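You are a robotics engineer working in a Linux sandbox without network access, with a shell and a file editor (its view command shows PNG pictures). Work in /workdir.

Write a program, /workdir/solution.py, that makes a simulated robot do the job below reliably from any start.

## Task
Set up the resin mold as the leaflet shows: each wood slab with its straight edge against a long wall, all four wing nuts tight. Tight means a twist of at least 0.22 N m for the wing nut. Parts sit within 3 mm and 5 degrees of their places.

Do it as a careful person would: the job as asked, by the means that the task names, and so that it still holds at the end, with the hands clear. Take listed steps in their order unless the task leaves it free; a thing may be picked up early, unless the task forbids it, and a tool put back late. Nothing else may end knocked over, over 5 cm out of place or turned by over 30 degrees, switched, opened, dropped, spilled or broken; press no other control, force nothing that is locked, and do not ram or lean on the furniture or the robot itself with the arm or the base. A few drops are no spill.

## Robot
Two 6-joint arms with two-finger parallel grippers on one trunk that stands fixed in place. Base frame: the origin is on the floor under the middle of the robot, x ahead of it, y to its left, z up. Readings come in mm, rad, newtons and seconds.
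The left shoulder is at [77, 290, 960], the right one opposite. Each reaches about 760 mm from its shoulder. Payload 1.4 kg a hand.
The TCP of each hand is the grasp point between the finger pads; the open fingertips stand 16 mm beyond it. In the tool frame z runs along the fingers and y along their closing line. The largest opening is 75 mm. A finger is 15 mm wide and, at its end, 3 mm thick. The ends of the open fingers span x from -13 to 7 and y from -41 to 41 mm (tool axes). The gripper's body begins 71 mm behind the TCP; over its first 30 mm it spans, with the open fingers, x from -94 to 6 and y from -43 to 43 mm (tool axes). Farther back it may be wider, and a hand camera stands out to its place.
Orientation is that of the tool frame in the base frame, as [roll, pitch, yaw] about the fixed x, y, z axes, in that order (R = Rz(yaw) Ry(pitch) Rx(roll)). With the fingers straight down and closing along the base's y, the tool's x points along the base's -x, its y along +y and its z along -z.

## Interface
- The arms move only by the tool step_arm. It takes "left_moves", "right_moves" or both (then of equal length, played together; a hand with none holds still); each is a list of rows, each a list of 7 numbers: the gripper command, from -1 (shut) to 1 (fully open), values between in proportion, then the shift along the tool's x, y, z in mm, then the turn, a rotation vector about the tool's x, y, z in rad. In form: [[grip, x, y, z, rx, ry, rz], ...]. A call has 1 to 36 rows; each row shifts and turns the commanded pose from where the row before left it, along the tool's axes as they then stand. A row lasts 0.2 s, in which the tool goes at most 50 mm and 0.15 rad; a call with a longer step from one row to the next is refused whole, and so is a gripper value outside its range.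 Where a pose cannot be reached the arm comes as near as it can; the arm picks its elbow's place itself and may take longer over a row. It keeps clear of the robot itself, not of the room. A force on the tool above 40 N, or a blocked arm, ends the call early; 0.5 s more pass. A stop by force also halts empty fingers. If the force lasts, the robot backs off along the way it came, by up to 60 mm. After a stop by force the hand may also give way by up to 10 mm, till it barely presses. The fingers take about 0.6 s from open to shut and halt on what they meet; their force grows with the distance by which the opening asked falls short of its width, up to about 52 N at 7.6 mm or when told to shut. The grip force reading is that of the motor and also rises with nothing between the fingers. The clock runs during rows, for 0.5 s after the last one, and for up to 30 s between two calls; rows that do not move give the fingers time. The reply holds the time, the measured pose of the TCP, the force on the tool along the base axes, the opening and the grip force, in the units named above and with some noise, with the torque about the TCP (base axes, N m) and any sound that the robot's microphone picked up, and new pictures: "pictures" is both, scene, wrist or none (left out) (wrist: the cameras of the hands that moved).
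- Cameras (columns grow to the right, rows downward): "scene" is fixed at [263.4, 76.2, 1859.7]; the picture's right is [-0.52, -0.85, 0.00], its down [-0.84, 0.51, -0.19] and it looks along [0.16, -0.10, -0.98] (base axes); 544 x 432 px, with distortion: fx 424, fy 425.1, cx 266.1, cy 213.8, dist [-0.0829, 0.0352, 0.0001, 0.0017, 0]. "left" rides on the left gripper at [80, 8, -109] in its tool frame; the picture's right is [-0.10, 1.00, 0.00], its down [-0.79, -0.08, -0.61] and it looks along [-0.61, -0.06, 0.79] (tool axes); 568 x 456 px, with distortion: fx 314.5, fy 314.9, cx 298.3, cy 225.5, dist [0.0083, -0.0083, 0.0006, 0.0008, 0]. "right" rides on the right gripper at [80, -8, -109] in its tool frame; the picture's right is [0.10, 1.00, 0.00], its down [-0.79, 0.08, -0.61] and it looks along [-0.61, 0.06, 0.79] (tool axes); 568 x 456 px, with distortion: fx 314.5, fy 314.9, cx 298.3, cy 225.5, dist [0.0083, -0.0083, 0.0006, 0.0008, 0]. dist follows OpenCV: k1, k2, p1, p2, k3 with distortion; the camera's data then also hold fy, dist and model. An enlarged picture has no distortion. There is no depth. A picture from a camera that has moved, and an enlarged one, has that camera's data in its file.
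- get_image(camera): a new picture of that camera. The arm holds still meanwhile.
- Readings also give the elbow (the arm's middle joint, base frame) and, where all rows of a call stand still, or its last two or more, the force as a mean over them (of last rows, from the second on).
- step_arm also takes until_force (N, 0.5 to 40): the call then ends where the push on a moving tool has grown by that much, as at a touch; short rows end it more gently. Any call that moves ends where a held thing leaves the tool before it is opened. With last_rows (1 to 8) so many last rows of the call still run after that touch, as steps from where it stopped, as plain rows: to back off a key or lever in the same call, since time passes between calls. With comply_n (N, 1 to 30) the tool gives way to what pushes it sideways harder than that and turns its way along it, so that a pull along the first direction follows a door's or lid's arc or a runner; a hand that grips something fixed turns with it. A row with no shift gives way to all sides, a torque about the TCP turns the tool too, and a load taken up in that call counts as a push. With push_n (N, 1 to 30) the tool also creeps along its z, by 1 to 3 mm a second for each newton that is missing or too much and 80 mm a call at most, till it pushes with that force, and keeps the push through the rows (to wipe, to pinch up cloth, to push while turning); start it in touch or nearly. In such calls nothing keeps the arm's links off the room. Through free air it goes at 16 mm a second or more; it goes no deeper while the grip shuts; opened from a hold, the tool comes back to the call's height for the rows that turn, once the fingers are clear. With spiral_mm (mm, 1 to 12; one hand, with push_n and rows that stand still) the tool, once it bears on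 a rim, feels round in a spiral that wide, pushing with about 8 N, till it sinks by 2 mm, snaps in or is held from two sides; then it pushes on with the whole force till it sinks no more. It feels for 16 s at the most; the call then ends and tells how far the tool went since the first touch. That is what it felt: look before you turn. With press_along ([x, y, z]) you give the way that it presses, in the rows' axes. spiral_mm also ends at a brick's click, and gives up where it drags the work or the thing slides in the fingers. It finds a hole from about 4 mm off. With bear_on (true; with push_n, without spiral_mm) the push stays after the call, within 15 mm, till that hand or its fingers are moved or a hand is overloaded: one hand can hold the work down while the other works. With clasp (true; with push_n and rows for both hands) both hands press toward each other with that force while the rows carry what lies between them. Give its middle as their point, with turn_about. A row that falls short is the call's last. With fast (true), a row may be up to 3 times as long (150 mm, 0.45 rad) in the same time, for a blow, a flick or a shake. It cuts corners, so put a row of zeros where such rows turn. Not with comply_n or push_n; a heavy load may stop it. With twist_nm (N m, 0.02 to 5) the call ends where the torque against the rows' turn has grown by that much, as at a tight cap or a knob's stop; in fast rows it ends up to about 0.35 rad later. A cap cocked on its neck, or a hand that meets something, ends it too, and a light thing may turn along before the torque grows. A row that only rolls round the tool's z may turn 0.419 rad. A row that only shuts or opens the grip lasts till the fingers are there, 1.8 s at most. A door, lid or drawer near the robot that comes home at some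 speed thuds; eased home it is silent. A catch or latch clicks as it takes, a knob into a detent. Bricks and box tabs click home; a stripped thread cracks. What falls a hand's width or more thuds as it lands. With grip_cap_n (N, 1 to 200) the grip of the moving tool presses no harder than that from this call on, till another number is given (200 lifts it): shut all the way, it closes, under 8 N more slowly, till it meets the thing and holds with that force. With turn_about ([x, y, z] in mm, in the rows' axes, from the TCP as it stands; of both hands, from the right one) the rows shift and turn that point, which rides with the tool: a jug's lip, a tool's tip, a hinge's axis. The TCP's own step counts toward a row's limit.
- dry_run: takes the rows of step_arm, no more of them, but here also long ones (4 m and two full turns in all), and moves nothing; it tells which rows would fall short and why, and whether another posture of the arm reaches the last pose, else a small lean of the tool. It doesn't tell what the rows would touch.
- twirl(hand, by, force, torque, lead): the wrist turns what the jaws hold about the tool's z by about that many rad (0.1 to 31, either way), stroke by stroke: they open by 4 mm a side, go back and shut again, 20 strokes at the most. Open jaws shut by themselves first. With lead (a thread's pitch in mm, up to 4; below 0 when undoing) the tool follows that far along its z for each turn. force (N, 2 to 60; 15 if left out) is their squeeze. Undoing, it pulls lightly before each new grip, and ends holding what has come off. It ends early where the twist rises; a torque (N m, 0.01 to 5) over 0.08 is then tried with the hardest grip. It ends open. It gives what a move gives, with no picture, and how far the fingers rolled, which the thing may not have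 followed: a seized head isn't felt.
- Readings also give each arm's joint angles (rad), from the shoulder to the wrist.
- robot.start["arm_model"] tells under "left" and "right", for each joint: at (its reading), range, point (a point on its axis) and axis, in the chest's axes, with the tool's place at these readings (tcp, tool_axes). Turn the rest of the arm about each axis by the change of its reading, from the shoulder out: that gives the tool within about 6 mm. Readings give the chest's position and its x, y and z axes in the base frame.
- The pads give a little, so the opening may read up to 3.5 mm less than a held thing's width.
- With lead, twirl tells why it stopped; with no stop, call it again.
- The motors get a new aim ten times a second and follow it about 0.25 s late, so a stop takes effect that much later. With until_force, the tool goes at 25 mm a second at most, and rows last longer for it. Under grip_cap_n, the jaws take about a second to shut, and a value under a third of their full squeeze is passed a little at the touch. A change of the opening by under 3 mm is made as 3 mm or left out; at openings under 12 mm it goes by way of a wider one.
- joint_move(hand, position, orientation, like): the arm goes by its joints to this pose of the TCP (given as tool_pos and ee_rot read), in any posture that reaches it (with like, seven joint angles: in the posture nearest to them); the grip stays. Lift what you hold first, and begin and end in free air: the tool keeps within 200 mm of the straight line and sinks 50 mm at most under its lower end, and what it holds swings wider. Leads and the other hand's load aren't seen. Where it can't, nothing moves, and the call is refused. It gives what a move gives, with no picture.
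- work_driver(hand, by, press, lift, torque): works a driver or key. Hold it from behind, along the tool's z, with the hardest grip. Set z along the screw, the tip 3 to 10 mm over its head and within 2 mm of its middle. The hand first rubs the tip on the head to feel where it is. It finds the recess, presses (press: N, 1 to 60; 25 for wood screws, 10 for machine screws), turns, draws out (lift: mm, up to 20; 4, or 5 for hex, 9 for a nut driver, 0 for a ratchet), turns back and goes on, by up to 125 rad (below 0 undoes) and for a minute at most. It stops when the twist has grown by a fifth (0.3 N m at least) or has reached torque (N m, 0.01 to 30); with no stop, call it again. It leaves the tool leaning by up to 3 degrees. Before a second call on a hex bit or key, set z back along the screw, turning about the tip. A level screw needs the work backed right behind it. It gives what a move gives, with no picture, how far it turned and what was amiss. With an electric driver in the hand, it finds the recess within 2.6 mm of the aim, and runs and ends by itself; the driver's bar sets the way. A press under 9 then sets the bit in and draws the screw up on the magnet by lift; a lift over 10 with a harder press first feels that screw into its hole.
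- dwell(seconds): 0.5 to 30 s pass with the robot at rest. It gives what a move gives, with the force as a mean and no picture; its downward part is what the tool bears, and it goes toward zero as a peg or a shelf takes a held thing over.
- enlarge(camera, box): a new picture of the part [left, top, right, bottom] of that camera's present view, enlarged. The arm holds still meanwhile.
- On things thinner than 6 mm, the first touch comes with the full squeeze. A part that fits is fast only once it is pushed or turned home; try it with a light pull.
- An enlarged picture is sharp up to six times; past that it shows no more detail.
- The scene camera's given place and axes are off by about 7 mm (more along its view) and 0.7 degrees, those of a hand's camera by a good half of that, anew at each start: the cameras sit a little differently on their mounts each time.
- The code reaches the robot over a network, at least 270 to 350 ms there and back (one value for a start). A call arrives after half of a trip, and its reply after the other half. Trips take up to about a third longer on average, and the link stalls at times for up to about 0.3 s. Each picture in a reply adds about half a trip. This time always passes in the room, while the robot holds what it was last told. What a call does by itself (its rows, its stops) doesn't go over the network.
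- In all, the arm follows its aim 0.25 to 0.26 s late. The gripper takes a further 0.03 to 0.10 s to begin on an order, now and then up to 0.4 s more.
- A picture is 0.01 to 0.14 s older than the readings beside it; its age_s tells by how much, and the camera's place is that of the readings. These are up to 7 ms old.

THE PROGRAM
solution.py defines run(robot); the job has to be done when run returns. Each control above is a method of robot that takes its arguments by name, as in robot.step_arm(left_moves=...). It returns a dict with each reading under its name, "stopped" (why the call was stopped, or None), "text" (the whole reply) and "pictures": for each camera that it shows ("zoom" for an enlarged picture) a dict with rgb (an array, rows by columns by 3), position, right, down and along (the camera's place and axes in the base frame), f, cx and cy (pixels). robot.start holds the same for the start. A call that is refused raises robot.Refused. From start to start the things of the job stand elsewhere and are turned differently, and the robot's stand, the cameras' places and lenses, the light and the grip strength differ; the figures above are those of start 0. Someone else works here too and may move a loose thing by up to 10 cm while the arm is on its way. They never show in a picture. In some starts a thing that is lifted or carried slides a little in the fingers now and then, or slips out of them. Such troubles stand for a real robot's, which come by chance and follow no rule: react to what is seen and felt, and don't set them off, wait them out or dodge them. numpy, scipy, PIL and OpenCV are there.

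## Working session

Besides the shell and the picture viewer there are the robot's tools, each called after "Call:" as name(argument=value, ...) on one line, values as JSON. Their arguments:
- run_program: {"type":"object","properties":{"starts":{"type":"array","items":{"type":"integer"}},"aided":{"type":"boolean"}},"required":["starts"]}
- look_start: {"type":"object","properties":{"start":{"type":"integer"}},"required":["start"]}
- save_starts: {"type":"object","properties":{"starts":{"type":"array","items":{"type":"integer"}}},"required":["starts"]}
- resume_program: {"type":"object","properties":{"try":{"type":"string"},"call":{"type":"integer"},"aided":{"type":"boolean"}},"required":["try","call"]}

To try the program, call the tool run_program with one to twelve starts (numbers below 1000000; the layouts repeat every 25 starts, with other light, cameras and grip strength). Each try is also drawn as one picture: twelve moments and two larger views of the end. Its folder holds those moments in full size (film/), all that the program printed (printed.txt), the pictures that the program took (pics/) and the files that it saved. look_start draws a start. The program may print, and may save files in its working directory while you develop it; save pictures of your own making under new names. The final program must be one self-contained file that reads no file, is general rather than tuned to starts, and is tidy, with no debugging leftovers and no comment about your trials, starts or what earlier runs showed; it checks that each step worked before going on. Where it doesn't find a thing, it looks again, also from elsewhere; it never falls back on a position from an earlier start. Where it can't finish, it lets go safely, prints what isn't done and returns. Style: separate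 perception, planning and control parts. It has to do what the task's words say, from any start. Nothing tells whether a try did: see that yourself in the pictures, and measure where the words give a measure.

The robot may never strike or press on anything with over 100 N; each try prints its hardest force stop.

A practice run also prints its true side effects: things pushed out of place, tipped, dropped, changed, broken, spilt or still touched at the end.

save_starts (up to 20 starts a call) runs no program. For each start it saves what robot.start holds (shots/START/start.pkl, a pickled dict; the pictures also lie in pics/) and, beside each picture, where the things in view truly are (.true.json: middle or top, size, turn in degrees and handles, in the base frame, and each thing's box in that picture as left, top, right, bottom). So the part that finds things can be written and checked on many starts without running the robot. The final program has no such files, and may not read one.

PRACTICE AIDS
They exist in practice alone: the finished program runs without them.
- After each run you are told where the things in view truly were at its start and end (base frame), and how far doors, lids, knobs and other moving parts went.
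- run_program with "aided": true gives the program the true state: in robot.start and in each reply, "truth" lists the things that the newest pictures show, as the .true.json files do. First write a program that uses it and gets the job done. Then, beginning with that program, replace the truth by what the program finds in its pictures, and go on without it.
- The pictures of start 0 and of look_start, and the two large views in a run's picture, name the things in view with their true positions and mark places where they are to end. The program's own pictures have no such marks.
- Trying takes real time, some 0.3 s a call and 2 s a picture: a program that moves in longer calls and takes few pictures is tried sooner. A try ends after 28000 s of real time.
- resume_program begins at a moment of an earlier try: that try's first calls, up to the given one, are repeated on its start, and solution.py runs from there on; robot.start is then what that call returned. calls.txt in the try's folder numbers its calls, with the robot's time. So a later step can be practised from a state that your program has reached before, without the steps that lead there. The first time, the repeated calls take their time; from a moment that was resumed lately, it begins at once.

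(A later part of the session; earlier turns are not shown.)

```bash
cd /workdir; cat src/b_models.py
```

```text
# ======================================================================================
# Models of the parts
# ======================================================================================
STUD_X, STUD_Y, STUD_RADIUS, STUD_TOP = 60.0, 81.0, 4.0, 65.0
STUDS = [(sx * STUD_X, sy * STUD_Y) for sy in (-1, 1) for sx in (-1, 1)]
PLATE_TOP, WALL_HEIGHT = 15.0, 26.0
NOTCH_X, NOTCH_WIDTH, NOTCH_DEPTH = 116.0, 13.2, 5.0
FEET, FOOT_RADIUS, FOOT_HEIGHT = (-52.5, 52.5), 7.5, 8.0  # under a clamp bar
BARK = 2.2  # by how much a slab's underside is wider than its top
# An edge bounds the top face, bounds the part's hue, has its darker side inside, or none of these.
FACE_EDGE, HUE_EDGE, DARK_EDGE, ANY_EDGE = range(4)


class Shape:
    """A part as the cameras see it: a top face with holes, over a solid body.

    Its x runs along its length and its z up from its underside; fingertips grip it down to the tip height.
    A part on its side or back has a shape of its own: kind is then its usual shape, righted the one that a
    quarter turn toward that gives, and upright the pose of the righted shape in this one's axes.
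    """
    slack = 0.6  # pixels by which an edge may show off its place
    lookalike = 0.11  # by how much it must fit better than the usual shape does, to be believed

    def __init__(self, name, colour, outline, height, tip_height, holes=(), footprint=None, period=2 * np.pi,
                 righted=None, upright=np.eye(4)):
        self.name, self.colour, self.height, self.tip_height, self.period = name, colour, height, tip_height, period
        self.kind, self.righted, self.upright = righted.kind if righted else self, righted, upright
        self.outline, self.holes = np.asarray(outline, float), holes
        self.footprint = self.outline if footprint is None else footprint
        self.length, self.width = np.ptp(self.footprint, axis=0)
        self.extras = self.make_extras()
        self.solids = [Solid(prism(self.footprint, 0, height))] + self.extras
        self.top = max(solid.corners[:, 2].max() for solid in self.solids)
        self.rim, self.outward = self.make_rim()
        self.face = self.make_face()
        self.sole = at_height(along_line([*self.footprint, self.footprint[0]], 6.0)[0], 0)
        self.underside = np.vstack([self.sole, self.sole * 0.4])

    def make_extras(self):
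        """The solids that stand out of the body."""
        return []

    def make_rim(self):
        points, directions = along_line([*self.outline, self.outline[0]], 1.5)
        normals = directions[:, ::-1] * [1, -1]
        ring = circle(0, 0, 1, 28)
        for x, y, radius in self.holes:
            points, normals = np.vstack([points, ring * radius + [x, y]]), np.vstack([normals, -ring])
        return at_height(points, self.height), at_height(normals, 0)

    def make_face(self):
        step = max(1.2, np.sqrt(self.length * self.width / 250))
        xs, ys = (np.arange(-size / 2 + step / 2, size / 2, step) for size in (self.length, self.width))
        contour = self.outline.astype(np.float32)
        inside = [(x, y) for x in xs for y in ys
                  if cv2.pointPolygonTest(contour, (x, y), True) > 1.0
                  and all(np.hypot(x - hx, y - hy) > r + 1.0 for hx, hy, r in self.holes)]
        return at_height(inside, self.height)

    def sides(self, x):
        """Where the two long sides are that pads at this x meet."""
        points = along_line([*self.footprint, self.footprint[0]], 1.0)[0]
        ys = points[np.abs(points[:, 0] - x) < 7, 1]
        return ys.min(), ys.max()

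    def edges(self, eye):
        """Points on the edges that show from the eye, with their directions, outward ways and kinds."""
        shown = np.ones(len(self.rim), bool)
        for solid in self.extras:
            shown &= ~solid.hides(eye, self.rim, 0.7)
        return self.rim[shown], np.cross(UP, self.outward[shown]), self.outward[shown], np.full(shown.sum(), FACE_EDGE)


def joined(*edge_sets):
    return tuple(np.concatenate(column) for column in zip(*edge_sets))


def placed(edges, frame):
    points, directions, outward, kinds = edges
    return apply(frame, points), directions @ frame[:3, :3].T, outward @ frame[:3, :3].T, kinds


def unhidden(edges, eye, solids):
    shown = ~np.any([solid.hides(eye, edges[0], -0.3) for solid in solids], axis=0)
    return [column[shown] for column in edges]


def ring_edges(x, radius, kind):
    """A circle in the plane of the underside."""
    outward = at_height(circle(0, 0, 1, round(6 * radius)), 0)
    return radius * outward + [x, 0, 0], np.cross(UP, outward), outward, np.full(len(outward), kind)


def post_sides(x, y, radius, heights, eye, kind):
    """The two edges of an upright cylinder, seen from the eye."""
    ray = np.array([x, y]) - eye[:2]
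    across = np.array([-ray[1], ray[0], 0]) / norm(ray)
    heights = heights if norm(ray) > 5 * radius else heights[:0]
    outward = np.repeat([across, -across], len(heights), axis=0)
    points = np.c_[np.tile([x, y], (len(outward), 1)), np.tile(heights, 2)] + radius * outward
    return points, np.tile(UP, (len(points), 1)), outward, np.full(len(points), kind)


class BaseShape(Shape):
    def make_extras(self):
        return [Solid(prism(circle(x, y, STUD_RADIUS), PLATE_TOP, STUD_TOP)) for x, y in STUDS]

    def edges(self, eye):
        heights = np.arange(PLATE_TOP + 4, STUD_TOP - 2.5, 1.5)
        return joined(super().edges(eye), *(post_sides(x, y, 3.85, heights, eye, DARK_EDGE) for x, y in STUDS))


class BevelledShape(Shape):
    """A block whose top edges are bevelled."""
    BEVEL, slack = 1.0, 1.3

    def edges(self, eye):
        shoulder = self.rim + self.BEVEL * (self.outward - UP)
        distance = norm(eye - shoulder, axis=1, keepdims=True)
        side, bevel = (((eye - shoulder) / distance * way).sum(axis=1, keepdims=True)
                       for way in (self.outward, self.outward + UP))
        blurred = side * self.height < 0.003 * distance  # so narrow a side shows as one edge
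        foot = shoulder * np.where(blurred, [1, 1, 0.5], [1, 1, 0])
        outer = np.where(side > 0, foot, np.where(bevel > 0, shoulder, self.rim))
        return joined((outer, np.cross(UP, self.outward), self.outward, np.full(len(outer), HUE_EDGE)),
                      [column[side[:, 0] > 0.15] for column in super().edges(eye)])


class NutShape(Shape):
    HUB_RADIUS, WING_THICKNESS = 9.0, 3.3
    WING = np.array([(9, 2.1), (13, 3.3), (18.9, 10.4), (18.9, 16.8), (15.2, 19.1), (10.5, 16.5), (6.7, 10.2)])

    def make_extras(self):
        half = self.WING_THICKNESS / 2
        return [Solid([(side * x, y, z) for x, z in self.WING for y in (-half, half)]) for side in (-1, 1)]

    def edges(self, eye):
        sets = [post_sides(0, 0, self.HUB_RADIUS, np.arange(1.5, 9, 1.0), eye, ANY_EDGE)]
        profile, directions = along_line(np.insert(self.WING, 1, 0, axis=1), 1.0)
        facets = directions[:, ::-1] * [1, 0, -1]
        for side, face in itertools.product((-1, 1), (-1, 1)):
            mirror = np.array([side, 1, 1])
            points = profile * mirror + [0, face * self.WING_THICKNESS / 2, 0]
            shown = (face * (eye - points)[:, 1] > 0) | (((eye - points) * facets * mirror).sum(axis=1) > 0)
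            sets.append((points[shown], directions[shown] * mirror, facets[shown] * mirror,
                         np.full(shown.sum(), ANY_EDGE)))
        return joined(super().edges(eye), unhidden(joined(*sets), eye, self.solids))


class LyingNutShape(Shape):
    """A nut on its side, its top toward x: rolled about its axis, which dips."""

    def __init__(self, roll, dip):
        self.roll, self.dip = roll, dip
        upright = pose(rot_y(np.pi / 2 + dip) @ rot_z(np.pi / 2 + roll)) @ flat(0, 0, -10)
        lowest = min(apply(upright, solid.corners)[:, 2].min() for solid in NUT.solids)
        super().__init__(NUT.name, NUT.colour, rectangle(19.7, 36), 3.0, 1.1, righted=NUT,
                         upright=raised(upright, -lowest))

    def make_extras(self):
        return [Solid(apply(self.upright, solid.corners)) for solid in self.kind.solids]

    def edges(self, eye):
        eye = apply(inv(self.upright), eye)
        underside = placed(joined(*(ring_edges(0, radius, ANY_EDGE) for radius in (4.35, 8.4))), flat(0, 0, -0.6))
        edges = joined(self.kind.edges(eye), underside)
        points, directions, outward, kinds = unhidden(edges, eye, self.kind.solids)
        return placed((points, directions, outward, np.full_like(kinds, ANY_EDGE)), self.upright)


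class LyingBarShape(Shape):
    """A bar that lies on its side, its feet level."""

    def make_extras(self):
        feet = [prism(circle(x, 0, FOOT_RADIUS), 0, FOOT_HEIGHT) for x in FEET]
        return [Solid(apply(self.upright, foot)) for foot in feet]

    def edges(self, eye):
        below, sets = apply(inv(self.upright), eye), []
        for x in FEET:
            points, directions, outward, kinds = ring_edges(x, FOOT_RADIUS - 0.4, DARK_EDGE)
            outermost = (((below - points) * outward).sum(axis=1) > 0) != (below[2] < 0)
            sets.append([column[outermost] for column in (points, directions, outward - UP, kinds)])
            sets.append(post_sides(x, 0, FOOT_RADIUS, np.arange(0.5, FOOT_HEIGHT, 1), below, DARK_EDGE))
        return joined(super().edges(eye), unhidden(placed(joined(*sets), self.upright), eye, self.solids[:1]))


class UpturnedBarShape(Shape):
    """A bar that lies with its feet up."""

    lookalike = -0.12

    def make_extras(self):
        return [Solid(prism(circle(x, 0, FOOT_RADIUS), self.height, self.height + FOOT_HEIGHT)) for x in FEET]

    def edges(self, eye):
        sets = [super().edges(eye)]
        for x in FEET:
            points, directions, outward, kinds = ring_edges(x, FOOT_RADIUS - 0.2, DARK_EDGE)
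            far = ((eye - points) * outward).sum(axis=1) < 0
            sets.append((points + np.outer(self.height + FOOT_HEIGHT * far, UP), directions, outward, kinds))
        return joined(*sets)


class EdgewiseSlabShape(Shape):
    """A slab that stands on its straight edge, its top toward y."""

    def __init__(self, slab):
        upright = pose(rot_x(-np.pi / 2) @ rot_z(np.pi), (0, -slab.height / 2, slab.width / 2))
        super().__init__(slab.name, "bark", rectangle(slab.length, slab.height), slab.width, 12.0,
                         righted=slab, upright=upright)

    def make_rim(self):
        points, outward = super().make_rim()
        xs, _, heights = apply(self.upright, at_height(self.kind.footprint[2:], 0)).T
        points[:, 2] = np.interp(points[:, 0], xs, heights) - BARK * (points[:, 1] / self.width + 0.5)
        return points, outward

    def edges(self, eye):
        directions = np.roll(self.rim, -1, axis=0) - self.rim
        near = ((eye - self.rim) * self.outward).sum(axis=1, keepdims=True) > 0
        points = np.where(near, self.rim * [1, 1, 0], self.rim)
        directions = np.where(near, np.cross(UP, self.outward), directions / norm(directions, axis=1, keepdims=True))
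        return points, directions, self.outward, np.full(len(points), ANY_EDGE)


class UpturnedSlabShape(Shape):
    """A slab that lies with its top down."""

    lookalike = 0.02

    def __init__(self, edgewise):
        slab = edgewise.kind
        super().__init__(outline=slab.footprint[::-1] * [-1, 1], tip_height=slab.tip_height,
                         **rolled(edgewise, slab.height, slab.width / 2))


def rolled(shape, width, middle=WALL_HEIGHT / 2):
    """The arguments for a long shape of this width that is rolled onto its side, with y = 0 at this height of it."""
    return dict(name=shape.name, colour=shape.kind.colour, height=width, righted=shape,
                upright=pose(rot_x(-np.pi / 2), (0, -middle, width / 2)))


def long_wall_outline():
    near, far, inner = NOTCH_X - NOTCH_WIDTH / 2, NOTCH_X + NOTCH_WIDTH / 2, 10.8 - NOTCH_DEPTH
    half = [(131.8, 10.8), (far, 10.8), (far, inner), (near, inner), (near, 10.8)]
    return [(-131.8, -10.8), (131.8, -10.8)] + half + [(-x, y) for x, y in half[::-1]]


def slab_shape(name, widths):
    """A slab from its widths at even steps; the straight edge is on its -y side."""
    xs, edge = np.linspace(108.2, -108.2, len(widths)), -(max(widths) + BARK) / 2
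    wavy = np.c_[xs, edge + np.array(widths[::-1])]
    straight = [(-108.2, edge), (108.2, edge)]
    return Shape(name + " slab", name, np.vstack([straight, wavy]), 18.0, 3.5,
                 footprint=np.vstack([straight, wavy + [0, BARK]]))


BASE = BaseShape("mold base", "white", rectangle(279.3, 199.3), PLATE_TOP - 0.3, None, period=np.pi)
LONG_WALL = Shape("long wall", "blue", long_wall_outline(), WALL_HEIGHT, 6.0,
                  holes=[(-STUD_X, 0, 4.4), (STUD_X, 0, 4.4)])
SHORT_WALL = BevelledShape("short wall", "blue", rectangle(147, 10), WALL_HEIGHT, 7.0, footprint=rectangle(149, 12),
                           period=np.pi)
WALNUT = slab_shape("walnut", [32.1, 30.9, 30.7, 31.8, 32.7, 33.4, 33.6, 34.1, 34.7, 36.6, 39.8, 43.0,
                               45.4, 46.2, 45.3, 43.3, 41.2, 39.8, 39.0, 38.3, 37.0, 35.4])
MAPLE = slab_shape("maple", [33.0, 36.4, 40.3, 43.0, 44.3, 44.4, 43.5, 42.7, 42.3, 42.2, 41.9, 40.8,
                             38.3, 34.8, 31.6, 29.8, 29.3, 30.4, 32.4, 34.2, 35.3, 35.8])
BAR = Shape("clamp bar", "metal", rectangle(189.7, 23.6), 17.5, 6.0,
            holes=[(-STUD_Y, 0, 4.65), (STUD_Y, 0, 4.65)], period=np.pi)
NUT = NutShape("wing nut", "metal", circle(0, 0, 8.4, 32), 10.2, 2.5, holes=[(0, 0, 4.35)],
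               footprint=circle(0, 0, NutShape.HUB_RADIUS, 16), period=np.pi)
BAR_ON_SIDE = LyingBarShape(outline=rectangle(189.7, 9.6), tip_height=8.0, **rolled(BAR, 23.8))
LYING = {LONG_WALL: [Shape(outline=rectangle(263.6, 25.6), tip_height=6.0, period=np.pi, **rolled(LONG_WALL, 21.8))],
         SHORT_WALL: [BevelledShape(outline=rectangle(147, 24), footprint=rectangle(149, 26), tip_height=2.5,
                                    period=np.pi, **rolled(SHORT_WALL, 12.0))],
         BAR: [BAR_ON_SIDE, UpturnedBarShape(outline=BAR.outline, holes=BAR.holes, tip_height=2.0, period=np.pi,
                                             **rolled(BAR_ON_SIDE, 9.6, BAR_ON_SIDE.height / 2))],
         NUT: [LyingNutShape(rad(roll), rad(dip)) for roll, dip in ((22, 0), (-22, 0), (0, 38))],
         **{shape.kind: [shape, UpturnedSlabShape(shape)] for shape in map(EdgewiseSlabShape, (WALNUT, MAPLE))}}
LEAFLET_WIDTH, LEAFLET_HEIGHT, LEAFLET_DEPTH, LEAFLET_SLOPE = 420.0, 265.0, 200.0, 0.53
KIT = {BASE: 1, LONG_WALL: 2, SHORT_WALL: 2, MAPLE: 1, WALNUT: 1, BAR: 2, NUT: 4}

# Where the leaflet puts each part, in the base's axes: x to the robot's right, y away from it.
INNER_FACE, SLAB_TOP = STUD_Y - LONG_WALL.width / 2, PLATE_TOP + WALNUT.height
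BAR_TOP = SLAB_TOP + BAR.height
NEAR_WALL, FAR_WALL = flat(0, -STUD_Y, PLATE_TOP), flat(0, STUD_Y, PLATE_TOP, np.pi)
SHORT_WALL_PLACES = [flat(side * NOTCH_X, 0, PLATE_TOP, np.pi / 2) for side in (-1, 1)]
SLAB_PLACES = {WALNUT: flat(0, WALNUT.width / 2 - INNER_FACE, PLATE_TOP),
               MAPLE: flat(0, INNER_FACE - MAPLE.width / 2, PLATE_TOP, np.pi)}
BAR_PLACES = [flat(side * STUD_X, 0, SLAB_TOP, np.pi / 2) for side in (-1, 1)]
NUT_PLACES = [flat(x, y, BAR_TOP) for x, y in STUDS]


# ======================================================================================
# Models of the hand and the arm
# ======================================================================================
SIDE = {"left": 1, "right": -1}
FULL_OPENING, FINGERTIP = 75.0, 16.0
DOWN = np.diag([-1.0, 1.0, -1.0])
UPPER_ARM, FOREARM, WRIST = 264.0, np.array([-60.0, 0.0, 245.0]), 74.0
TOOL = np.array([44.0, 0.0, 166.3])  # from the wrist's centre to the TCP, in the tool's axes
# The joints: azimuth, shoulder, elbow, wrist pitch, wrist tilt, roll.
JOINT_LIMITS = np.array([[-2.5, -1.5, 0.3, -1.536, -1.53, -2.06], [2.5, 2.06, 3.05, 1.536, 1.53, 2.06]])


class FingerShape:
    """The outline of a fingertip, in the tool's axes with the pad at y = 0."""
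    colour = "black"
    solids, face, slack = [], None, 0.6

    def __init__(self, side):
        self.name, mirror = "finger", [1, side, 1]
        lines = [([(4, 0, 16), (-6, 0, 16), (-9.5, 0, 12)], (0, -1, 0)),
                 ([(6, 0.7, 15.9), (6, 2.0, 15.9)], (1, 0, 1)),
                 ([(6, 2.7, 14.8), (6, 6.3, -4)], (0, 1, 0))]
        self.sets = []
        for corners, outward in lines:
            points, directions = along_line(np.array(corners) * mirror, 0.7)
            self.sets.append((points, directions, np.tile(np.array(outward) * mirror, (len(points), 1)),
                              np.full(len(points), DARK_EDGE)))

    def edges(self, _eye):
        return joined(*self.sets)


@functools.cache
def hand_solids(opening):
    """The fingers, the gripper's body and the camera, in the tool's axes."""
    sections = [box((-7, 6), (0, 3), [FINGERTIP]), box((-30, 7), (0, 8), [-9]), box((-58, 8), (0, 19), [-33]),
                box((-100, 9), (0, 28), (-46, -64))]
    solids = [Solid(np.vstack(pair) * [1, side, 1] + [0, side * opening / 2, 0])
              for side in (-1, 1) for pair in zip(sections, sections[1:])]
    return solids + [Solid(box((-94, 9), (-43, 43), (-64, -80))), Solid(box((-76, -12), (-32, 32), (-80, -200)))]


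@functools.cache
def hand_points(opening):
    """Points all over the hand and its camera, in the tool's axes."""
    camera = Solid(box((-10, 10), (-30, 30), (-22, 0)) @ rot_y(-rad(37.6)).T + [80, 0, -109])
    return np.vstack([solid.points(8.0) for solid in [*hand_solids(opening), camera]])


def arm_chain(joints):
    """A point on each joint's axis, the axes and the tool's pose, from the arm's foot."""
    azimuth, shoulder, elbow, pitch, tilt, roll = joints
    swing = rot_z(azimuth)
    upper, fore, hand = (swing @ rot_y(angle) for angle in np.cumsum([shoulder, elbow, pitch]))
    points = np.cumsum([np.zeros(3), swing[:, 0] * 20, upper[:, 2] * UPPER_ARM, fore @ FOREARM, hand[:, 2] * WRIST,
                        np.zeros(3)], axis=0)
    wrist = hand @ rot_y(-np.pi)
    rotation = wrist @ rot_x(tilt) @ rot_z(roll) @ DOWN
    axes = np.array([UP, swing[:, 1], swing[:, 1], swing[:, 1], wrist[:, 0], -rotation[:, 2]])
    return points, axes, pose(rotation, points[-1] + rotation @ TOOL)


def arm_joints(tool):
    """The joints for a pose from the arm's foot, and the distance from the shoulder to the wrist."""
    centre = tool[:3, 3] - tool[:3, :3] @ TOOL
    azimuth = np.arctan2(centre[1], centre[0])
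    hand = rot_z(-azimuth) @ tool[:3, :3] @ DOWN
    pitch = np.arctan2(hand[0, 2], hand[2, 2]) + np.pi
    out, up = np.hypot(*centre[:2]) - 20 - WRIST * np.sin(pitch), centre[2] - WRIST * np.cos(pitch)
    stretch, fore = np.hypot(out, up), norm(FOREARM)
    bend = np.arccos(np.clip((stretch ** 2 - UPPER_ARM ** 2 - fore ** 2) / (2 * UPPER_ARM * fore), -1, 1))
    shoulder = np.arctan2(out, up) - np.arctan2(fore * np.sin(bend), UPPER_ARM + fore * np.cos(bend))
    elbow = bend + np.arctan2(-FOREARM[0], FOREARM[2])
    tilt, roll = np.arcsin(np.clip(-hand[1, 2], -1, 1)), np.arctan2(hand[1, 0], hand[1, 1])
    return np.array([azimuth, shoulder, elbow, pitch - shoulder - elbow, tilt, roll]), stretch


def bent(joints, least):
    """The joints with the elbow bent by at least so much; a straight arm is not under control."""
    return joints + max(0, least - joints[2]) * np.array([0, -0.49, 1, -0.51, 0, 0])


def weight_torques(joints):
    """About what the arm's own weight puts on each joint, in N m."""
    points, axes, tool = arm_chain(joints)
    masses = [(points[1:3].mean(axis=0), 1.0, 1), (points[2:4].mean(axis=0), 0.8, 2), (points[4], 0.4, 3),
              (apply(tool, (-44, 0, -100)), 0.7, 5)]
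    torques = np.zeros(6)
    for centre, kilograms, last_joint in masses:
        arms = centre - points[:last_joint + 1]
        torques[:last_joint + 1] += 9.81e-3 * kilograms * (
            arms[:, 0] * axes[:last_joint + 1, 1] - arms[:, 1] * axes[:last_joint + 1, 0])
    return torques
```

```bash
cd /workdir; sed -n 90,120p src/f_planning.py; cat src/d_vision.py
```

```text
    def poses(way):
        return [hand.pose_at(joints) for a, b in zip([first, *way], [*way, last])
                for joints in np.linspace(a, b, 2 + int(np.abs((b - a) * [30, 20, 20, 15, 15, 8]).max()))]

    def cost(way):
        length = np.abs(np.diff([first, *way, last], axis=0)).sum() + 0.1 * len(way)
        if arm.load is None:
            return length
        track = np.array([apply(tool, arm.load.state[:3, 3]) for tool in poses(way)])
        return length + norm(np.diff(track, axis=0), axis=1) @ peril(world, track[1:]) ** 2 / 40

    def shortfall(way):
        worst = 0.0
        for tool, (margin, gaps) in itertools.product(poses(way), tight.items()):
            wanted = min(25, *(gap - 2 + 0.15 * norm(tool[:3, 3] - end[:3, 3]) for gap, end in zip(gaps, ends)))
            worst = max(worst, (wanted - relief.clearance(apply(tool, points), margin)) / margin)
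        return worst

    ways.sort(key=cost)
    free = next((way for way in ways if shortfall(way) == 0), None)
    if free is None: log('  ALERT route', min(map(shortfall, ways)), tight, arm.load and arm.load.shape.name, hand.pose[:3, 3], goal[:3, 3])
    return [*(min(ways, key=shortfall) if free is None else free), last]


class Grasp:
    """A way to hold a part by its long sides, with the tool leaning about its closing line.

    Only an exact grasp will do for mounting a part, or for standing a lying one up. Short is by how much
    the fingertips stop before a nut's middle, room by how much the fingers open wider than the part.
    Fingers that have shut on the part as they should stand apart by something between the spans.
    """
# ======================================================================================
# Perception: pictures, and fitting the models to their edges
# ======================================================================================
def picture_pose(picture):
    axes = np.array([picture["right"], picture["down"], picture["along"]], float).T
    return pose(Rotation.from_matrix(axes).as_matrix(), picture["position"])


class View:
    """One picture with its lens's data."""

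    def __init__(self, picture):
        self.rgb = np.ascontiguousarray(picture["rgb"], np.float32)
        self.size = np.array(self.rgb.shape[1::-1])
        self.focal = np.array([picture["f"], picture.get("fy", picture["f"])], float)
        self.centre = np.array([picture["cx"], picture["cy"]], float) - 0.5
        self.dist = np.asarray(picture.get("dist", np.zeros(5)), float)

    def project(self, points):
        """Pixels of points that are given in the camera's axes."""
        xy = np.clip(points[..., :2] / np.maximum(points[..., 2:], 1.0), -1.6, 1.6)
        x, y = xy[..., 0], xy[..., 1]
        k1, k2, p1, p2, k3 = self.dist
        r2 = x * x + y * y
        radial = 1 + r2 * (k1 + r2 * (k2 + r2 * k3))
        distorted = np.stack([x * radial + 2 * p1 * x * y + p2 * (r2 + 2 * x * x),
                              y * radial + p1 * (r2 + 2 * y * y) + 2 * p2 * x * y], axis=-1)
        return distorted * self.focal + self.centre

    def shows(self, pixels, border=3):
        return ((pixels > border) & (pixels < self.size - 1 - border)).all(axis=-1)

    def sample(self, pixels):
        grid = pixels.reshape(len(pixels), -1, 2).astype(np.float32)
        out = cv2.remap(self.rgb, grid[..., 0], grid[..., 1], cv2.INTER_CUBIC, borderMode=cv2.BORDER_REPLICATE)
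        return out.reshape(pixels.shape[:-1] + (3,)).clip(0, 255)


def tint(rgb):
    """Redness, blueness and brightness on logarithmic scales."""
    red, green, blue = np.moveaxis(np.log(rgb + 12.0), -1, 0)
    return np.stack([red - green, blue - green, green], axis=-1)


def hidden(eye, points, blockers):
    """Which points lie behind one of the blockers: (pose, solids, margin)."""
    out = np.zeros(len(points), bool)
    for frame, solids, margin in blockers:
        back = inv(frame)
        local_eye, local = apply(back, eye), apply(back, points)
        for solid in solids:
            out |= solid.hides(local_eye, local, margin)
    return out


def face_tint(view, lens, body, blockers):
    """The usual tint of what shows of a body's top face, or None."""
    frame, shape = body.pose, body.shape
    if shape.face is None:
        return np.zeros(3)
    world = apply(frame, shape.face)
    pixels = view.project(apply(inv(lens), world))
    shown = view.shows(pixels)
    shown[shown] = ~hidden(lens[:3, 3], world[shown], blockers + [(frame, shape.extras, 0.7)])
    return np.median(tint(view.sample(pixels[shown])), axis=0) if shown.sum() >= 3 else None


def find_edges(view, lens, body, blockers, reach):
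    """Looks across each visible edge of a body, up to reach pixels to either side.

    Returns the edge points, their normals in the picture, for each the positions along
    the normal and the merits of the best few edges found there, and the points' weights.
    """
    frame = body.pose
    to_camera = inv(lens) @ frame
    points, tangents, normals, kinds = body.shape.edges(inv(to_camera)[:3, 3])
    local = apply(to_camera, points)
    pixels = view.project(local)
    keep = view.shows(pixels) & (local[:, 2] > 30)
    if keep.sum() >= 6:
        keep[keep] = ~hidden(lens[:3, 3], apply(frame, points[keep]), blockers)
    face = face_tint(view, lens, body, blockers) if keep.sum() >= 6 else None
    if face is None:
        return None
    points, tangents, normals, kinds, pixels = (a[keep] for a in (points, tangents, normals, kinds, pixels))
    along = view.project(apply(to_camera, points + 0.5 * tangents)) - pixels
    outward = view.project(apply(to_camera, points + 0.5 * normals)) - pixels
    weight = np.minimum(norm(along, axis=1), 1.5)
    along /= np.maximum(norm(along, axis=1, keepdims=True), 1e-9)
    across = along[:, ::-1] * [1, -1]
    across *= np.where((across * outward).sum(axis=1) < 0, -1, 1)[:, None]

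    offsets = np.arange(-reach - 4, reach + 4.1, 0.5)
    line = pixels[:, None] + offsets[:, None] * across[:, None]
    profile = sum(view.sample(line + k * along[:, None]) for k in (-1, 0, 1)) / 3
    strength = 2 * norm(ndimage.gaussian_filter1d(profile, 1.5, axis=1, order=1), axis=2)
    tints = tint(ndimage.uniform_filter1d(profile, 3, axis=1))
    inside, outside = np.roll(tints, 5, axis=1), np.roll(tints, -5, axis=1)
    scale = np.where(kinds[:, None, None] == HUE_EDGE, [0.25, 0.25, 1.2],
                     [0.09, 0.09, 0.55 if body.shape.colour == "metal" else 0.3])
    like_inside, like_outside = (1 / (1 + (((t - face) / scale) ** 2).sum(axis=2)) for t in (inside, outside))
    darker_inside = np.clip((outside - inside)[..., 2] / 0.3, 0, 1)
    bounding = like_inside * (1.15 - like_outside)
    fitting = np.choose(kinds[:, None], [bounding, bounding, darker_inside, 0.4])
    merit = fitting * strength ** 2 / (strength ** 2 + 49)
    before, after = np.roll(strength, 1, axis=1), np.roll(strength, -1, axis=1)
    merit *= (strength > before) & (strength >= after) & (strength > 3) & (np.abs(offsets) <= reach)
    exact = offsets + 0.25 * (before - after) / np.minimum(before - 2 * strength + after, -1e-6)
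    best = np.argsort(-merit, axis=1)[:, :3]
    found = np.take_along_axis(exact, best, axis=1) + (pixels * across).sum(axis=1, keepdims=True)
    return points, across, found, np.take_along_axis(merit, best, axis=1), weight


def fit(belief, views, camera, bodies, screens=list, reaches=(10, 5, 2.5), start=None):
    """Updates the belief till the bodies' edges and those in the views agree.

    All views are from the camera as it stands. screens() lists what else hides things.
    start is a change of the belief's state to begin from.
    """
    size = len(belief.covariance)
    moved = np.zeros(size) if start is None else start.copy()
    belief.step(moved)
    coarsest = min(view.focal[0] for view in views)
    for reach in reaches:
        matches, lens = [], camera.pose
        blockers = [(body.pose, body.shape.solids, 1.0) for body in bodies]
        for (index, body), view in itertools.product(enumerate(bodies), views):
            others = [] if body.shape.face is None else screens() + blockers[:index] + blockers[index + 1:]
            zoom = view.focal[0] / coarsest
            edges = find_edges(view, lens, body, others, np.ceil(reach * zoom))
            if edges is not None:
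                matches.append((body, view, zoom, edges))
        for width in np.geomspace(0.6, 0.2, 4) * reach:
            information, gradient = np.zeros((size, size)), np.zeros(size)
            tally = {body: np.zeros(2) for body in bodies}
            lens, camera_twists = camera.pose, belief.twists(camera)
            for body, view, zoom, (points, across, found, merit, weight) in matches:
                world = apply(body.pose, points)
                local = apply(inv(lens), world)
                errors = (view.project(local) * across).sum(axis=1, keepdims=True) - found
                trust = merit / (1 + (errors / (width * zoom)) ** 2) ** 2
                pick = trust.argmax(axis=1)[:, None]
                error, trust, merit = (np.take_along_axis(a, pick, axis=1)[:, 0] for a in (errors, trust, merit))
                agrees = (np.abs(error) < body.shape.slack + 0.5 * zoom) & (merit > 0.04)
                tally[body] += [weight.sum(), weight @ agrees]
                pull = across * view.focal / local[:, 2:]
                pull = np.c_[pull, -(pull * local[:, :2]).sum(axis=1) / local[:, 2]] @ lens[:3, :3].T
                slopes = np.c_[pull, np.cross(world, pull)]
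                weights = weight * trust / (zoom * (0.9 + 0.3 * width) ** 2)
                twists = belief.twists(body) - camera_twists
                information += twists.T @ (slopes.T @ (slopes * weights[:, None])) @ twists
                gradient += twists.T @ (slopes.T @ (weights * error))
            system = np.eye(size) + belief.covariance @ information
            change = np.linalg.solve(system, belief.covariance @ (information @ moved - gradient)) - moved
            belief.step(change)
            moved += change
    covariance = np.linalg.solve(system, belief.covariance)
    belief.covariance = (covariance + covariance.T) / 2
    for body, (seen, agreeing) in tally.items():
        body.seen, body.support = seen, agreeing / max(seen, 1)
    return matches


# ======================================================================================
# Perception: colours, and searching for things by them
# ======================================================================================
# Tints relative to the table's: usual value and tolerance.
COLOURS = {"table": ((0, 0, -0.1), (0.06, 0.06, 0.6)),
           "blue": ((-0.54, 0.37, -0.2), (0.2, 0.13, 0.3)),
           "white": ((-0.16, -0.05, 0.35), (0.08, 0.07, 0.25)),
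           "metal": ((-0.15, -0.04, 0.1), (0.06, 0.06, 0.55)),
           "paper": ((-0.15, -0.08, 0.0), (0.07, 0.08, 0.4)),
           "maple": ((0.0, -0.36, 0.17), (0.1, 0.12, 0.35)),
           "walnut": ((0.1, -0.2, -0.6), (0.08, 0.08, 0.35)),
           "bark": ((0.05, -0.2, -0.9), (0.1, 0.1, 0.45))}
DARK = 4.2  # the brightness under which a hue tells little


class Camera(Node):
    """A camera's pose, and the redness and blueness that its colour cast gives the pink table top."""

    def __init__(self, parent, local, picture):
        super().__init__(parent, local)
        view, spots = View(picture), [(x, y, TABLE_HEIGHT) for x in range(320, 700, 6) for y in range(-400, 560, 6)]
        pixels = view.project(apply(inv(picture_pose(picture)), np.array(spots)))
        tints = tint(view.sample(pixels[view.shows(pixels)]))
        hues = tints[tints[:, 2] > DARK, :2]
        self.hue = np.median(hues[hues.sum(axis=1) > np.percentile(hues.sum(axis=1), 70)], axis=0)
        self.hue = self.table_tint(view)[:2]

    def table_tint(self, view):
        """The tint of the table top in one of this camera's views."""
        tints = tint(cv2.blur(view.rgb, (5, 5))[::4, ::4]).reshape(-1, 3)
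        near = tints[(norm(tints[:, :2] - self.hue, axis=1) < 0.06) & (tints[:, 2] > DARK)]
        if len(near) < 100:
            return np.r_[self.hue, np.percentile(tints[:, 2], 65)]
        return np.r_[np.median(near[:, :2], axis=0), np.percentile(near[:, 2], 65)]


def likeness(tints, colour, table):
    """How well each tint is the colour's, from 0 to 1."""
    usual, tolerance = COLOURS[colour]
    off = (((tints - table - usual) / tolerance) ** 2).sum(axis=-1)
    return (1 / (1 + (off / 2) ** 2)).astype(np.float32)


def clear_pixels(view, lens, blockers):
    """1 where none of the blockers covers the picture, else 0."""
    mask = np.ones(view.rgb.shape[:2], np.float32)
    for frame, solids, _ in blockers:
        for solid in solids:
            corners = apply(inv(lens) @ frame, solid.corners)
            corners[:, 2] = np.maximum(corners[:, 2], 10)
            pixels = corners[:, :2] / corners[:, 2:] * view.focal + view.centre
            cv2.fillConvexPoly(mask, cv2.convexHull(pixels.round().astype(np.int32)), 0)
    return cv2.erode(mask, np.ones((5, 5), np.uint8))


def sweep(belief, view, camera, bodies, table, blockers=()):
    """The change of the belief that moves the bodies, as one, to where their colours agree best."""
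    lens, pivot = camera.pose, bodies[0].pose[:3, 3]
    clear, tints = clear_pixels(view, lens, blockers), tint(cv2.GaussianBlur(view.rgb, (0, 0), 0.8))
    maps = {body.shape.colour: (likeness(tints, body.shape.colour, table) - 0.4) * clear for body in bodies}
    probes = []
    for body in bodies:
        shape = body.shape
        every = max(1, len(shape.rim) // 70)
        rim, outward = shape.rim[::every], shape.outward[::every]
        depth = min(6.0, shape.width / 4)
        points = np.vstack([rim - depth * outward, rim + depth * outward])
        probes.append((shape.colour, apply(body.pose, points) - pivot, np.repeat([every, -0.7 * every], len(rim))))
    relative = belief.relative(bodies[0], camera)
    covariance = relative @ belief.covariance @ relative.T + np.diag(spread(0.05, 0.01) ** 2)
    root, random = np.linalg.cholesky(covariance), np.random.default_rng(0)
    samples = 1.3 * random.normal(size=(2000, 6))
    for blur in (6, 4, 3, 2, 1.5, 1):
        twists = samples @ root.T
        turns, scores = Rotation.from_rotvec(twists[:, 3:]).as_matrix(), np.zeros(len(twists))
        for colour, points, weights in probes:
            moved = points @ turns.transpose(0, 2, 1) + pivot + twists[:, None, :3]
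            pixels = view.project(apply(inv(lens), moved)).astype(np.float32)
            soft = cv2.GaussianBlur(maps[colour], (0, 0), blur)
            scores += cv2.remap(soft, pixels[..., 0], pixels[..., 1], cv2.INTER_LINEAR) @ weights
        scores -= 0.004 * np.abs(scores).max() * (samples ** 2).sum(axis=1)
        best = samples[np.argsort(-scores)[:25]]
        mix = random.integers(len(best), size=(3, 800))
        samples = np.vstack([best, best[mix[0] // 2] + 0.5 * (best[mix[1]] - best[mix[2]])])
    return belief.covariance @ relative.T @ np.linalg.solve(covariance, root @ best[0])


class TopView:
    """What some views from one place show of a level plane, seen from straight above."""

    def __init__(self, views, lens, blockers, z, bounds, step):
        self.step, self.origin = step, np.asarray(bounds[0], float)
        xs, ys = (np.arange(low, high, step) for low, high in zip(*bounds))
        local = apply(inv(lens), np.dstack([*np.meshgrid(xs, ys), np.full((len(ys), len(xs)), z)])).astype(np.float32)
        rgb, self.known = np.zeros(local.shape, np.float32), np.zeros(local.shape[:2], bool)
        for view in sorted(views, key=lambda view: view.focal[0]):
            pixels = view.project(local).astype(np.float32)
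            clear = cv2.remap(clear_pixels(view, lens, blockers), pixels, None, cv2.INTER_NEAREST) > 0
            shown = clear & view.shows(pixels, 0) & (local[..., 2] > 30)
            rgb[shown] = cv2.remap(cv2.GaussianBlur(view.rgb, (0, 0), 0.7), pixels, None, cv2.INTER_LINEAR)[shown]
            self.known |= shown
        self.tints, self.allowed = tint(rgb), 1

    def likeness(self, colour, table):
        return likeness(self.tints, colour, table) * self.known

    def cells(self, points):
        return ((np.asarray(points)[..., :2] - self.origin) / self.step).round().astype(np.int32)

    def keep_within(self, outline):
        """Lets only places be proposed that are well inside the outline."""
        mask = cv2.fillConvexPoly(np.zeros(self.known.shape, np.uint8), self.cells(outline), 1)
        self.allowed = cv2.erode(mask, np.ones((round(16 / self.step),) * 2, np.uint8))

    def places(self, scores, yaws, least, size, count):
        """The places (x, y, yaw) with the best scores, none within a rectangle of this size round another."""
        scores, out = scores * self.allowed, []
        while len(out) < count and scores.max() > least:
            row, column = np.unravel_index(scores.argmax(), scores.shape)
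            out.append((*(self.origin + self.step * np.array([column, row])), yaws[row, column]))
            taken = apply(flat(*out[-1][:2], 0, out[-1][2]), at_height(rectangle(*size), 0))
            cv2.fillConvexPoly(scores, self.cells(taken), -1)
        return out


def table_outline(top, table):
    """The corners of the table's top, from its colour."""
    mask = cv2.morphologyEx((top.likeness("table", table) > 0.5).astype(np.uint8), cv2.MORPH_OPEN, np.ones((5, 5)))
    _, labels, stats, _ = cv2.connectedComponentsWithStats(mask)
    large = 1 + np.flatnonzero(stats[1:, cv2.CC_STAT_AREA] > 0.1 * stats[1:, cv2.CC_STAT_AREA].max())
    cells = cv2.findNonZero(np.isin(labels, large).astype(np.uint8))
    return top.origin + top.step * cv2.convexHull(cells)[:, 0]


def propose_long(top, shape, table, count, perched):
    """Places (x, y, yaw) where a face of the shape's colour and size stands out; unless perched, from the table."""
    colour, around = top.likeness(shape.colour, table), top.likeness("table", table)
    if shape.kind is NUT:
        colour *= 1 - top.likeness("white", table)
    reach = int(np.hypot(shape.length, shape.width) / 2 / top.step) + 8
    best, best_yaw = np.zeros_like(colour), np.zeros_like(colour)
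    for yaw in rad(np.arange(0, 180, 15 if shape.kind is NUT else 3)):
        masks = []
        for grown in (-3, 3, 17):
            corners = rectangle(shape.length + grown, np.ptp(shape.outline[:, 1]) + grown) @ rot_z(yaw)[:2, :2].T
            masks.append(cv2.fillConvexPoly(np.zeros((2 * reach + 1,) * 2, np.float32),
                                            (16 * (corners / top.step + reach)).astype(np.int32), 1, shift=4))
        face, ring = masks[0] / masks[0].sum(), (masks[2] - masks[1]) / (masks[2] - masks[1]).sum()
        score = cv2.filter2D(colour, -1, face - 0.8 * ring, borderType=cv2.BORDER_CONSTANT)
        if not perched:
            score *= 0.3 + 0.7 * cv2.filter2D(around, -1, ring)
        best_yaw[score > best] = yaw
        best = np.maximum(best, score)
    return top.places(best, best_yaw, 0.05 if shape.kind is NUT else 0.1, (1.5 * shape.length, 2 * shape.width), count)


def propose_nuts(top, shape, table, count, perched):
    """Places (x, y, 0) where a dark spot lies in a light, grey ring."""
    radius = top.step * np.hypot(*np.mgrid[-30:31, -30:31])

    def mean(image, inner, outer):
        kernel = ((radius >= inner) & (radius <= outer)).astype(np.float32)
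        return cv2.filter2D(image.astype(np.float32), -1, kernel / kernel.sum())

    light = top.tints[..., 2]
    contrast = np.clip(mean(light, 5, 8) - mean(light, 0, 2.5), 0, 1)
    grey = mean(top.likeness(shape.colour, table), 5, 8)
    score = contrast * grey * (mean(top.known, 0, 9) > 0.9)
    if not perched:
        score *= mean(top.likeness("table", table), 14, 28)
    return top.places(score, 0 * score, 0.02, (26, 26), count)


def match_silhouette(view, lens, table, solids, frames):
    """Which of the frames, shifted on the table, makes the solids best fill a patch that is not table; and how well."""
    middle = frames[0][:3, 3]
    centre, *steps = view.project(apply(inv(lens), middle + np.eye(3, k=-1)))
    if not view.shows(centre):
        return frames[0], 0.0
    steps = np.transpose(steps - centre)
    half = int(32 * norm(steps, 2))
    patch = 1 - likeness(tint(cv2.getRectSubPix(view.rgb, (2 * half + 1,) * 2, tuple(centre))), "table", table)
    inner, options = slice(half // 2, -half // 2), []
    for frame in frames:
        mask = np.zeros_like(patch)
        for solid in solids:
            pixels = view.project(apply(inv(lens) @ frame, solid.corners)) - centre + half
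            cv2.fillConvexPoly(mask, cv2.convexHull((16 * pixels).astype(np.int32)), 1, shift=4)
        rim = cv2.dilate(mask, np.ones((max(1, half // 12) * 2 + 1,) * 2)) - mask
        scores = cv2.filter2D(patch, -1, mask / mask.sum() - rim / rim.sum())[inner, inner]
        shift = np.linalg.solve(steps, np.add(cv2.minMaxLoc(scores)[3], half // 2 - half))
        options.append((-scores.max(), (shifted(frame, [*shift, 0]), float(scores.max()))))
    return cheapest(options)


def match_edges(view, lens, body, reach, grain=0.4):
    """The turn about its axis and the shift across the line of sight, by up to reach mm, that best lay
    a nut's edges on those of the view."""
    middle, slack = apply(inv(lens), body.pose[:3, 3]), round(reach / grain)
    centre, zoom, half = view.project(middle), middle[2] / view.focal[0] / grain, slack + round(30 / grain)
    smooth, warp = cv2.GaussianBlur(view.rgb, (0, 0), 0.6 / zoom), np.c_[zoom * np.eye(2), half - zoom * centre]
    patch = cv2.warpAffine(smooth, warp, (2 * half,) * 2, flags=cv2.INTER_CUBIC, borderMode=cv2.BORDER_REPLICATE)
    slopes, maps = np.stack(np.gradient(patch, axis=(1, 0)), axis=-1), []
    for way in circle(0, 0, 1, 16)[:8]:
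        across, along = (norm(slopes @ axis, axis=2) ** 2 for axis in (way, way[::-1] * [1, -1]))
        maps.append(cv2.GaussianBlur(across / (across + 6 * along + 16), (0, 0), 0.8))
    windows, options = np.lib.stride_tricks.sliding_window_view(maps, (2 * slack + 1,) * 2, axis=(1, 2)), []
    for turn in np.arange(0, body.shape.period, rad(4)):
        to_camera = inv(lens) @ body.pose @ flat(0, 0, 0, turn)
        points, tangents, _, _ = body.shape.edges(inv(to_camera)[:3, 3])
        pixels = view.project(apply(to_camera, points))
        steps = view.project(apply(to_camera, points + tangents)) - pixels
        ways = (np.arctan2(steps[:, 0], -steps[:, 1]) * 8 / np.pi).round().astype(int) % 8
        columns, rows = ((pixels - centre) * zoom + half - slack).round().astype(int).clip(0, 2 * (half - slack) - 1).T
        scores = np.tensordot(norm(steps, axis=1), windows[ways, rows, columns] - 0.2, 1)
        shift = np.subtract(cv2.minMaxLoc(scores)[3], slack) * grain
        options.append((-scores.max(), (turn, lens[:3, :2] @ shift)))
    return cheapest(options)


def notch_contrast(view, lens, wall, blockers):
    """How much more a long wall's top changes its tint where the notches belong than across from them."""
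    total, side = 0.0, (LONG_WALL.width - NOTCH_DEPTH) / 2
    for x in (-NOTCH_X, NOTCH_X):
        spots = apply(wall.pose, at_height([(x + dx, y) for y in (side, 0, -side) for dx in (-3, 0, 3)], WALL_HEIGHT))
        pixels = view.project(apply(inv(lens), spots))
        if view.shows(pixels).all() and not hidden(lens[:3, 3], spots, blockers).any():
            notch, middle, across = tint(view.sample(pixels)).reshape(3, 3, 3).mean(axis=1)
            total += norm(notch - middle) - norm(across - middle)
    return total


def edge_score(view, lens, body, blockers, slack=1.0):
    """How much edge lies within slack pixels of where the body's edges should be, and how much could."""
    edges = find_edges(view, lens, body, blockers, np.ceil(slack + 0.5))
    if edges is None:
        return np.zeros(2)
    points, across, found, merit, weight = edges
    errors = (view.project(apply(inv(lens) @ body.pose, points)) * across).sum(axis=1, keepdims=True) - found
    return np.array([weight @ (merit / (1 + (errors / slack) ** 4)).max(axis=1), weight.sum()])
```

```bash
cd /workdir; cat dev/v.sh; cat dev/t65.py; ls dev/t6*.py; cat dev/t64.py 2>/dev/null | head -80
```

```text
#!/bin/bash
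export OMP_NUM_THREADS=1
python dev/t64.py $1 02 $2 & python dev/t64.py $1 12 $2; wait
import sys,pickle,glob,numpy as np
np.set_printoptions(precision=1,suppress=True,linewidth=200)
for name in sys.argv[1:]:
    R=sum([pickle.load(open(f,'rb')) for f in glob.glob('/tmp/res_%s_*.pkl'%name.rstrip('+'))],[]);R.sort(key=lambda r:abs(r[1][0][0][1]))
    if name.endswith('+'):
        for f,r in R:
            if max(abs(x[1][4]) for x in r)>1.5: print(f[8:-6],r[0][0],*[x[1] for x in r],'%.2f'%r[0][2])
    Y=np.array([abs(r[0][0][1]) for f,r in R]);D=np.array([[x[1] for x in r] for f,r in R])
    for lo,hi in ((0,5),(5,8),(8,10),(10,12),(12,30)):
        m=(Y>=lo)&(Y<hi)
        if m.any(): print(name,lo,hi,m.sum(),'| pitch 50/90/max',*[np.percentile(abs(D[m,i,4]),[50,90,100]) for i in range(3)],'| x',*[np.percentile(abs(D[m,i,0]),[50,90]) for i in range(3)],'| roll',np.percentile(abs(D[m,0,3]),[50,90]),'sup %.2f'%np.mean([r[0][2] for (f,r),k in zip(R,m) if k]))
dev/t6.py
dev/t60.py
dev/t61.py
dev/t62.py
dev/t63.py
dev/t64.py
dev/t65.py
exec(open('/workdir/dev/cp.py').read())
def log_look(*a): pass
def log(*a): pass
class NoDwell(BaseException): pass
def one(f,d):
    J,name,a,k=Unpick(open(f,'rb')).load();arm=[x for x in J.arms if x.name==name][0];b=arm.load;s0=b.state.copy()
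    eye=(inv(b.pose)@arm.camera.pose)[:3,3]
    b.state=s0@pose(Rotation.from_rotvec([0,rad(d[2]),0]).as_matrix(),[d[0],0,d[1]])
    J.world.belief.loosen(b,CREEP)
    J.world.update(J.rig.hand_sight(arm),{b:SLIP})
    return eye,deg6(difference(inv(s0)@b.state,np.eye(4))),b.support
if len(sys.argv)>3: exec(open(sys.argv[3]).read())
files=sorted(glob.glob('/tmp/sw/*_0.pkl'));out=[]
for f in files[int(sys.argv[2][0])::int(sys.argv[2][1])]:
    try: out.append((f,[one(f,d) for d in ((0,0,0),(3,-1,3),(-4,2,-4))]))
    except Exception as e: print(f,repr(e))
pickle.dump(out,open('/tmp/res_%s_%s.pkl'%(sys.argv[1],sys.argv[2]),'wb'))
```

```bash
cd /workdir; sed -i "/if free is None: log('  ALERT route'/d" src/f_planning.py; python dev/final.py dev/final_069.py; cat dev/t62.py; python dev/t65.py base; grep -n "def hand_sight" -A28 src/g_control.py; grep -n "def update" -A45 src/e_world.py
```

```text
unused run
unused local edges _eye
unused top set()
undefined set()
2795 lines
exec(open('/workdir/dev/cp.py').read())
run,cp,n=sys.argv[1],sys.argv[2],int(sys.argv[3])
J=replay(run,cp);W=J.world
class Stop(BaseException): pass
old=Handler.look
def spy(self,arm,*a,**k):
    if REC.n>=n: raise Stop(arm)
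    return old(self,arm,*a,**k)
Handler.look=spy
try: J.work()
except Stop as s: arm=s.args[0]
Handler.look=old;os.chdir('/tmp')
body=arm.load;s0=body.state.copy()
sight=J.rig.hand_sight(arm);v=sight.views[0]
def draw():
    k=8;im=cv2.resize(v.rgb.astype(np.uint8),None,fx=k,fy=k,interpolation=cv2.INTER_CUBIC)
    T=inv(arm.camera.pose)@body.pose;P,_,_,K=body.shape.edges(inv(T)[:3,3])
    for p,kk in zip(v.project(apply(T,P)),K): cv2.circle(im,(int(round(p[0]*k+(k-1)/2)),int(round(p[1]*k+(k-1)/2))),2,(255,0,0) if kk==HUE_EDGE else (255,255,0),-1)
    return np.vstack([im[0:100*k,220*k:310*k],im[260*k:340*k,240*k:330*k]])
print('eye in wall',(inv(body.pose)@arm.camera.pose)[:3,3])
a=draw();J.look(arm);b=draw();print(deg6(difference(body.state,s0)),body.seen,body.support)
cv2.imwrite('/workdir/view/z.png',np.hstack([a,b])[:,:,::-1])
base 0 5 18 | pitch 50/90/max [0.2 0.5 0.6] [1.1 1.6 1.9] [1.8 2.4 2.8] | x [0.4 1. ] [2.9 3.1] [4.4 4.6] | roll [0. 0.] sup 0.99
base 5 8 65 | pitch 50/90/max [0.2 0.7 3.7] [1.2 2.8 4.9] [1.9 2.9 5.1] | x [0.3 1.2] [2.8 3.2] [4.1 4.6] | roll [0.1 0.2] sup 0.98
base 8 10 36 | pitch 50/90/max [0.3 1.2 2.1] [1.4 2.9 4.2] [2.2 4.6 4.9] | x [0.1 0.7] [2.8 3.3] [3.9 4.3] | roll [0.3 0.9] sup 0.98
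base 10 12 21 | pitch 50/90/max [0.4 2.4 2.9] [1.2 3.  4.3] [2.6 5.6 5.7] | x [0.4 1.2] [3.  3.1] [3.9 4.1] | roll [0.3 1.1] sup 0.99
base 12 30 11 | pitch 50/90/max [0.4 4.5 4.8] [2.5 3.  3.2] [2.7 7.1 7.3] | x [0.3 0.6] [2.8 3.2] [4.  4.2] | roll [0.2 1.9] sup 1.00
232:    def hand_sight(self, arm, close_up=None, times=3.0):
233-        """The picture that came with the arm's last move, or a new one, and an enlarged one round a point."""
234-        picture = self.reply["pictures"].get(arm.name)
235-        views = [View(picture) if picture else self.picture(arm.name)]
236-        if close_up is not None:
237-            centre = views[0].project(apply(inv(arm.camera.pose), close_up))
238-            views.append(self.enlarged(arm.name, views[0], centre, times))
239-        self.world.belief.forget(arm.hand, Hand.PLAY_SPREAD, Hand.PLAY)
240-        arm.hand.state = arm.hand.state * (np.arange(len(arm.hand.state)) < Hand.PLAY.start)
241-        return Sight(arm.camera, views, arm.screens)
242-
243-
140:    def update(self, sight, doubts=None, wide=False):
141-        """Fits all in sight. Where that goes badly it searches by colour: first for a shift of the
142-        whole view, then for each doubted body within its spread."""
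143-        before, outcomes, doubts = self.belief.save(), [], doubts or {}
144-        large = [body for body in self.in_sight(sight) if body.shape.kind is not NUT]
145-        still = [body for body in large if body.parent is not sight.camera.parent]
146-        searches = [(None, []), (None, still)][::-1 if wide else 1]
147-        searches += [(body, [other for other in self.group(body) if other in large]) for body in doubts]
148-        for doubted, group in searches:
149-            if outcomes and not group:
150-                continue
151-            self.belief.restore(before)
152-            if doubted is not None:
153-                self.belief.loosen(doubted, doubts[doubted])
154-            start = None
155-            if group:
156-                start = sweep(self.belief, sight.views[0], sight.camera, group, sight.table, sight.screens())
157-            self.refine(sight, start=start)
158-            seen, share = self.agreement()
159-            tallies = [(body.seen, body.support) for body in self.bodies]
160-            outcomes.append((seen * (share - 0.5) - 5 * len(outcomes), self.belief.save(), tallies))
161-            sure = all(self.confirms(body, 0.86 if isinstance(body.parent, Hand) else 0.7) for body in doubts)
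162-            if sure and share > 0.75:
163-                break
164-        _, best, tallies = max(outcomes, key=lambda outcome: outcome[0])
165-        self.belief.restore(best)
166-        for body, tally in zip(self.bodies, tallies):
167-            body.seen, body.support = tally
168-
169-    def facing(self, sight, body):
170-        """1 if a long wall's notches show on the side where they are believed to be, -1 if on the other, else 0."""
171-        if body.shape is not LONG_WALL or body.support < 0.6:
172-            return 0
173-        blockers = self.blockers(sight, body)
174-        contrast = sum(notch_contrast(view, sight.camera.pose, body, blockers) for view in sight.views)
175-        return np.sign(contrast) * (abs(contrast) > 0.25)
176-
177-    def drop_missing(self, sight):
178-        """Gives up the loose parts that should have shown well in the last fit and did not, or show turned round."""
179-        missing = [body for body in self.loose() if self.facing(sight, body) < 0
180-                   or (body.seen > 0.12 * len(body.shape.rim) + 25 and body.support < 0.3)]
181-        for body in missing:
182-            self.lose(body)
183-        return missing
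184-
185-    def sharpest(self, sight, body):
```

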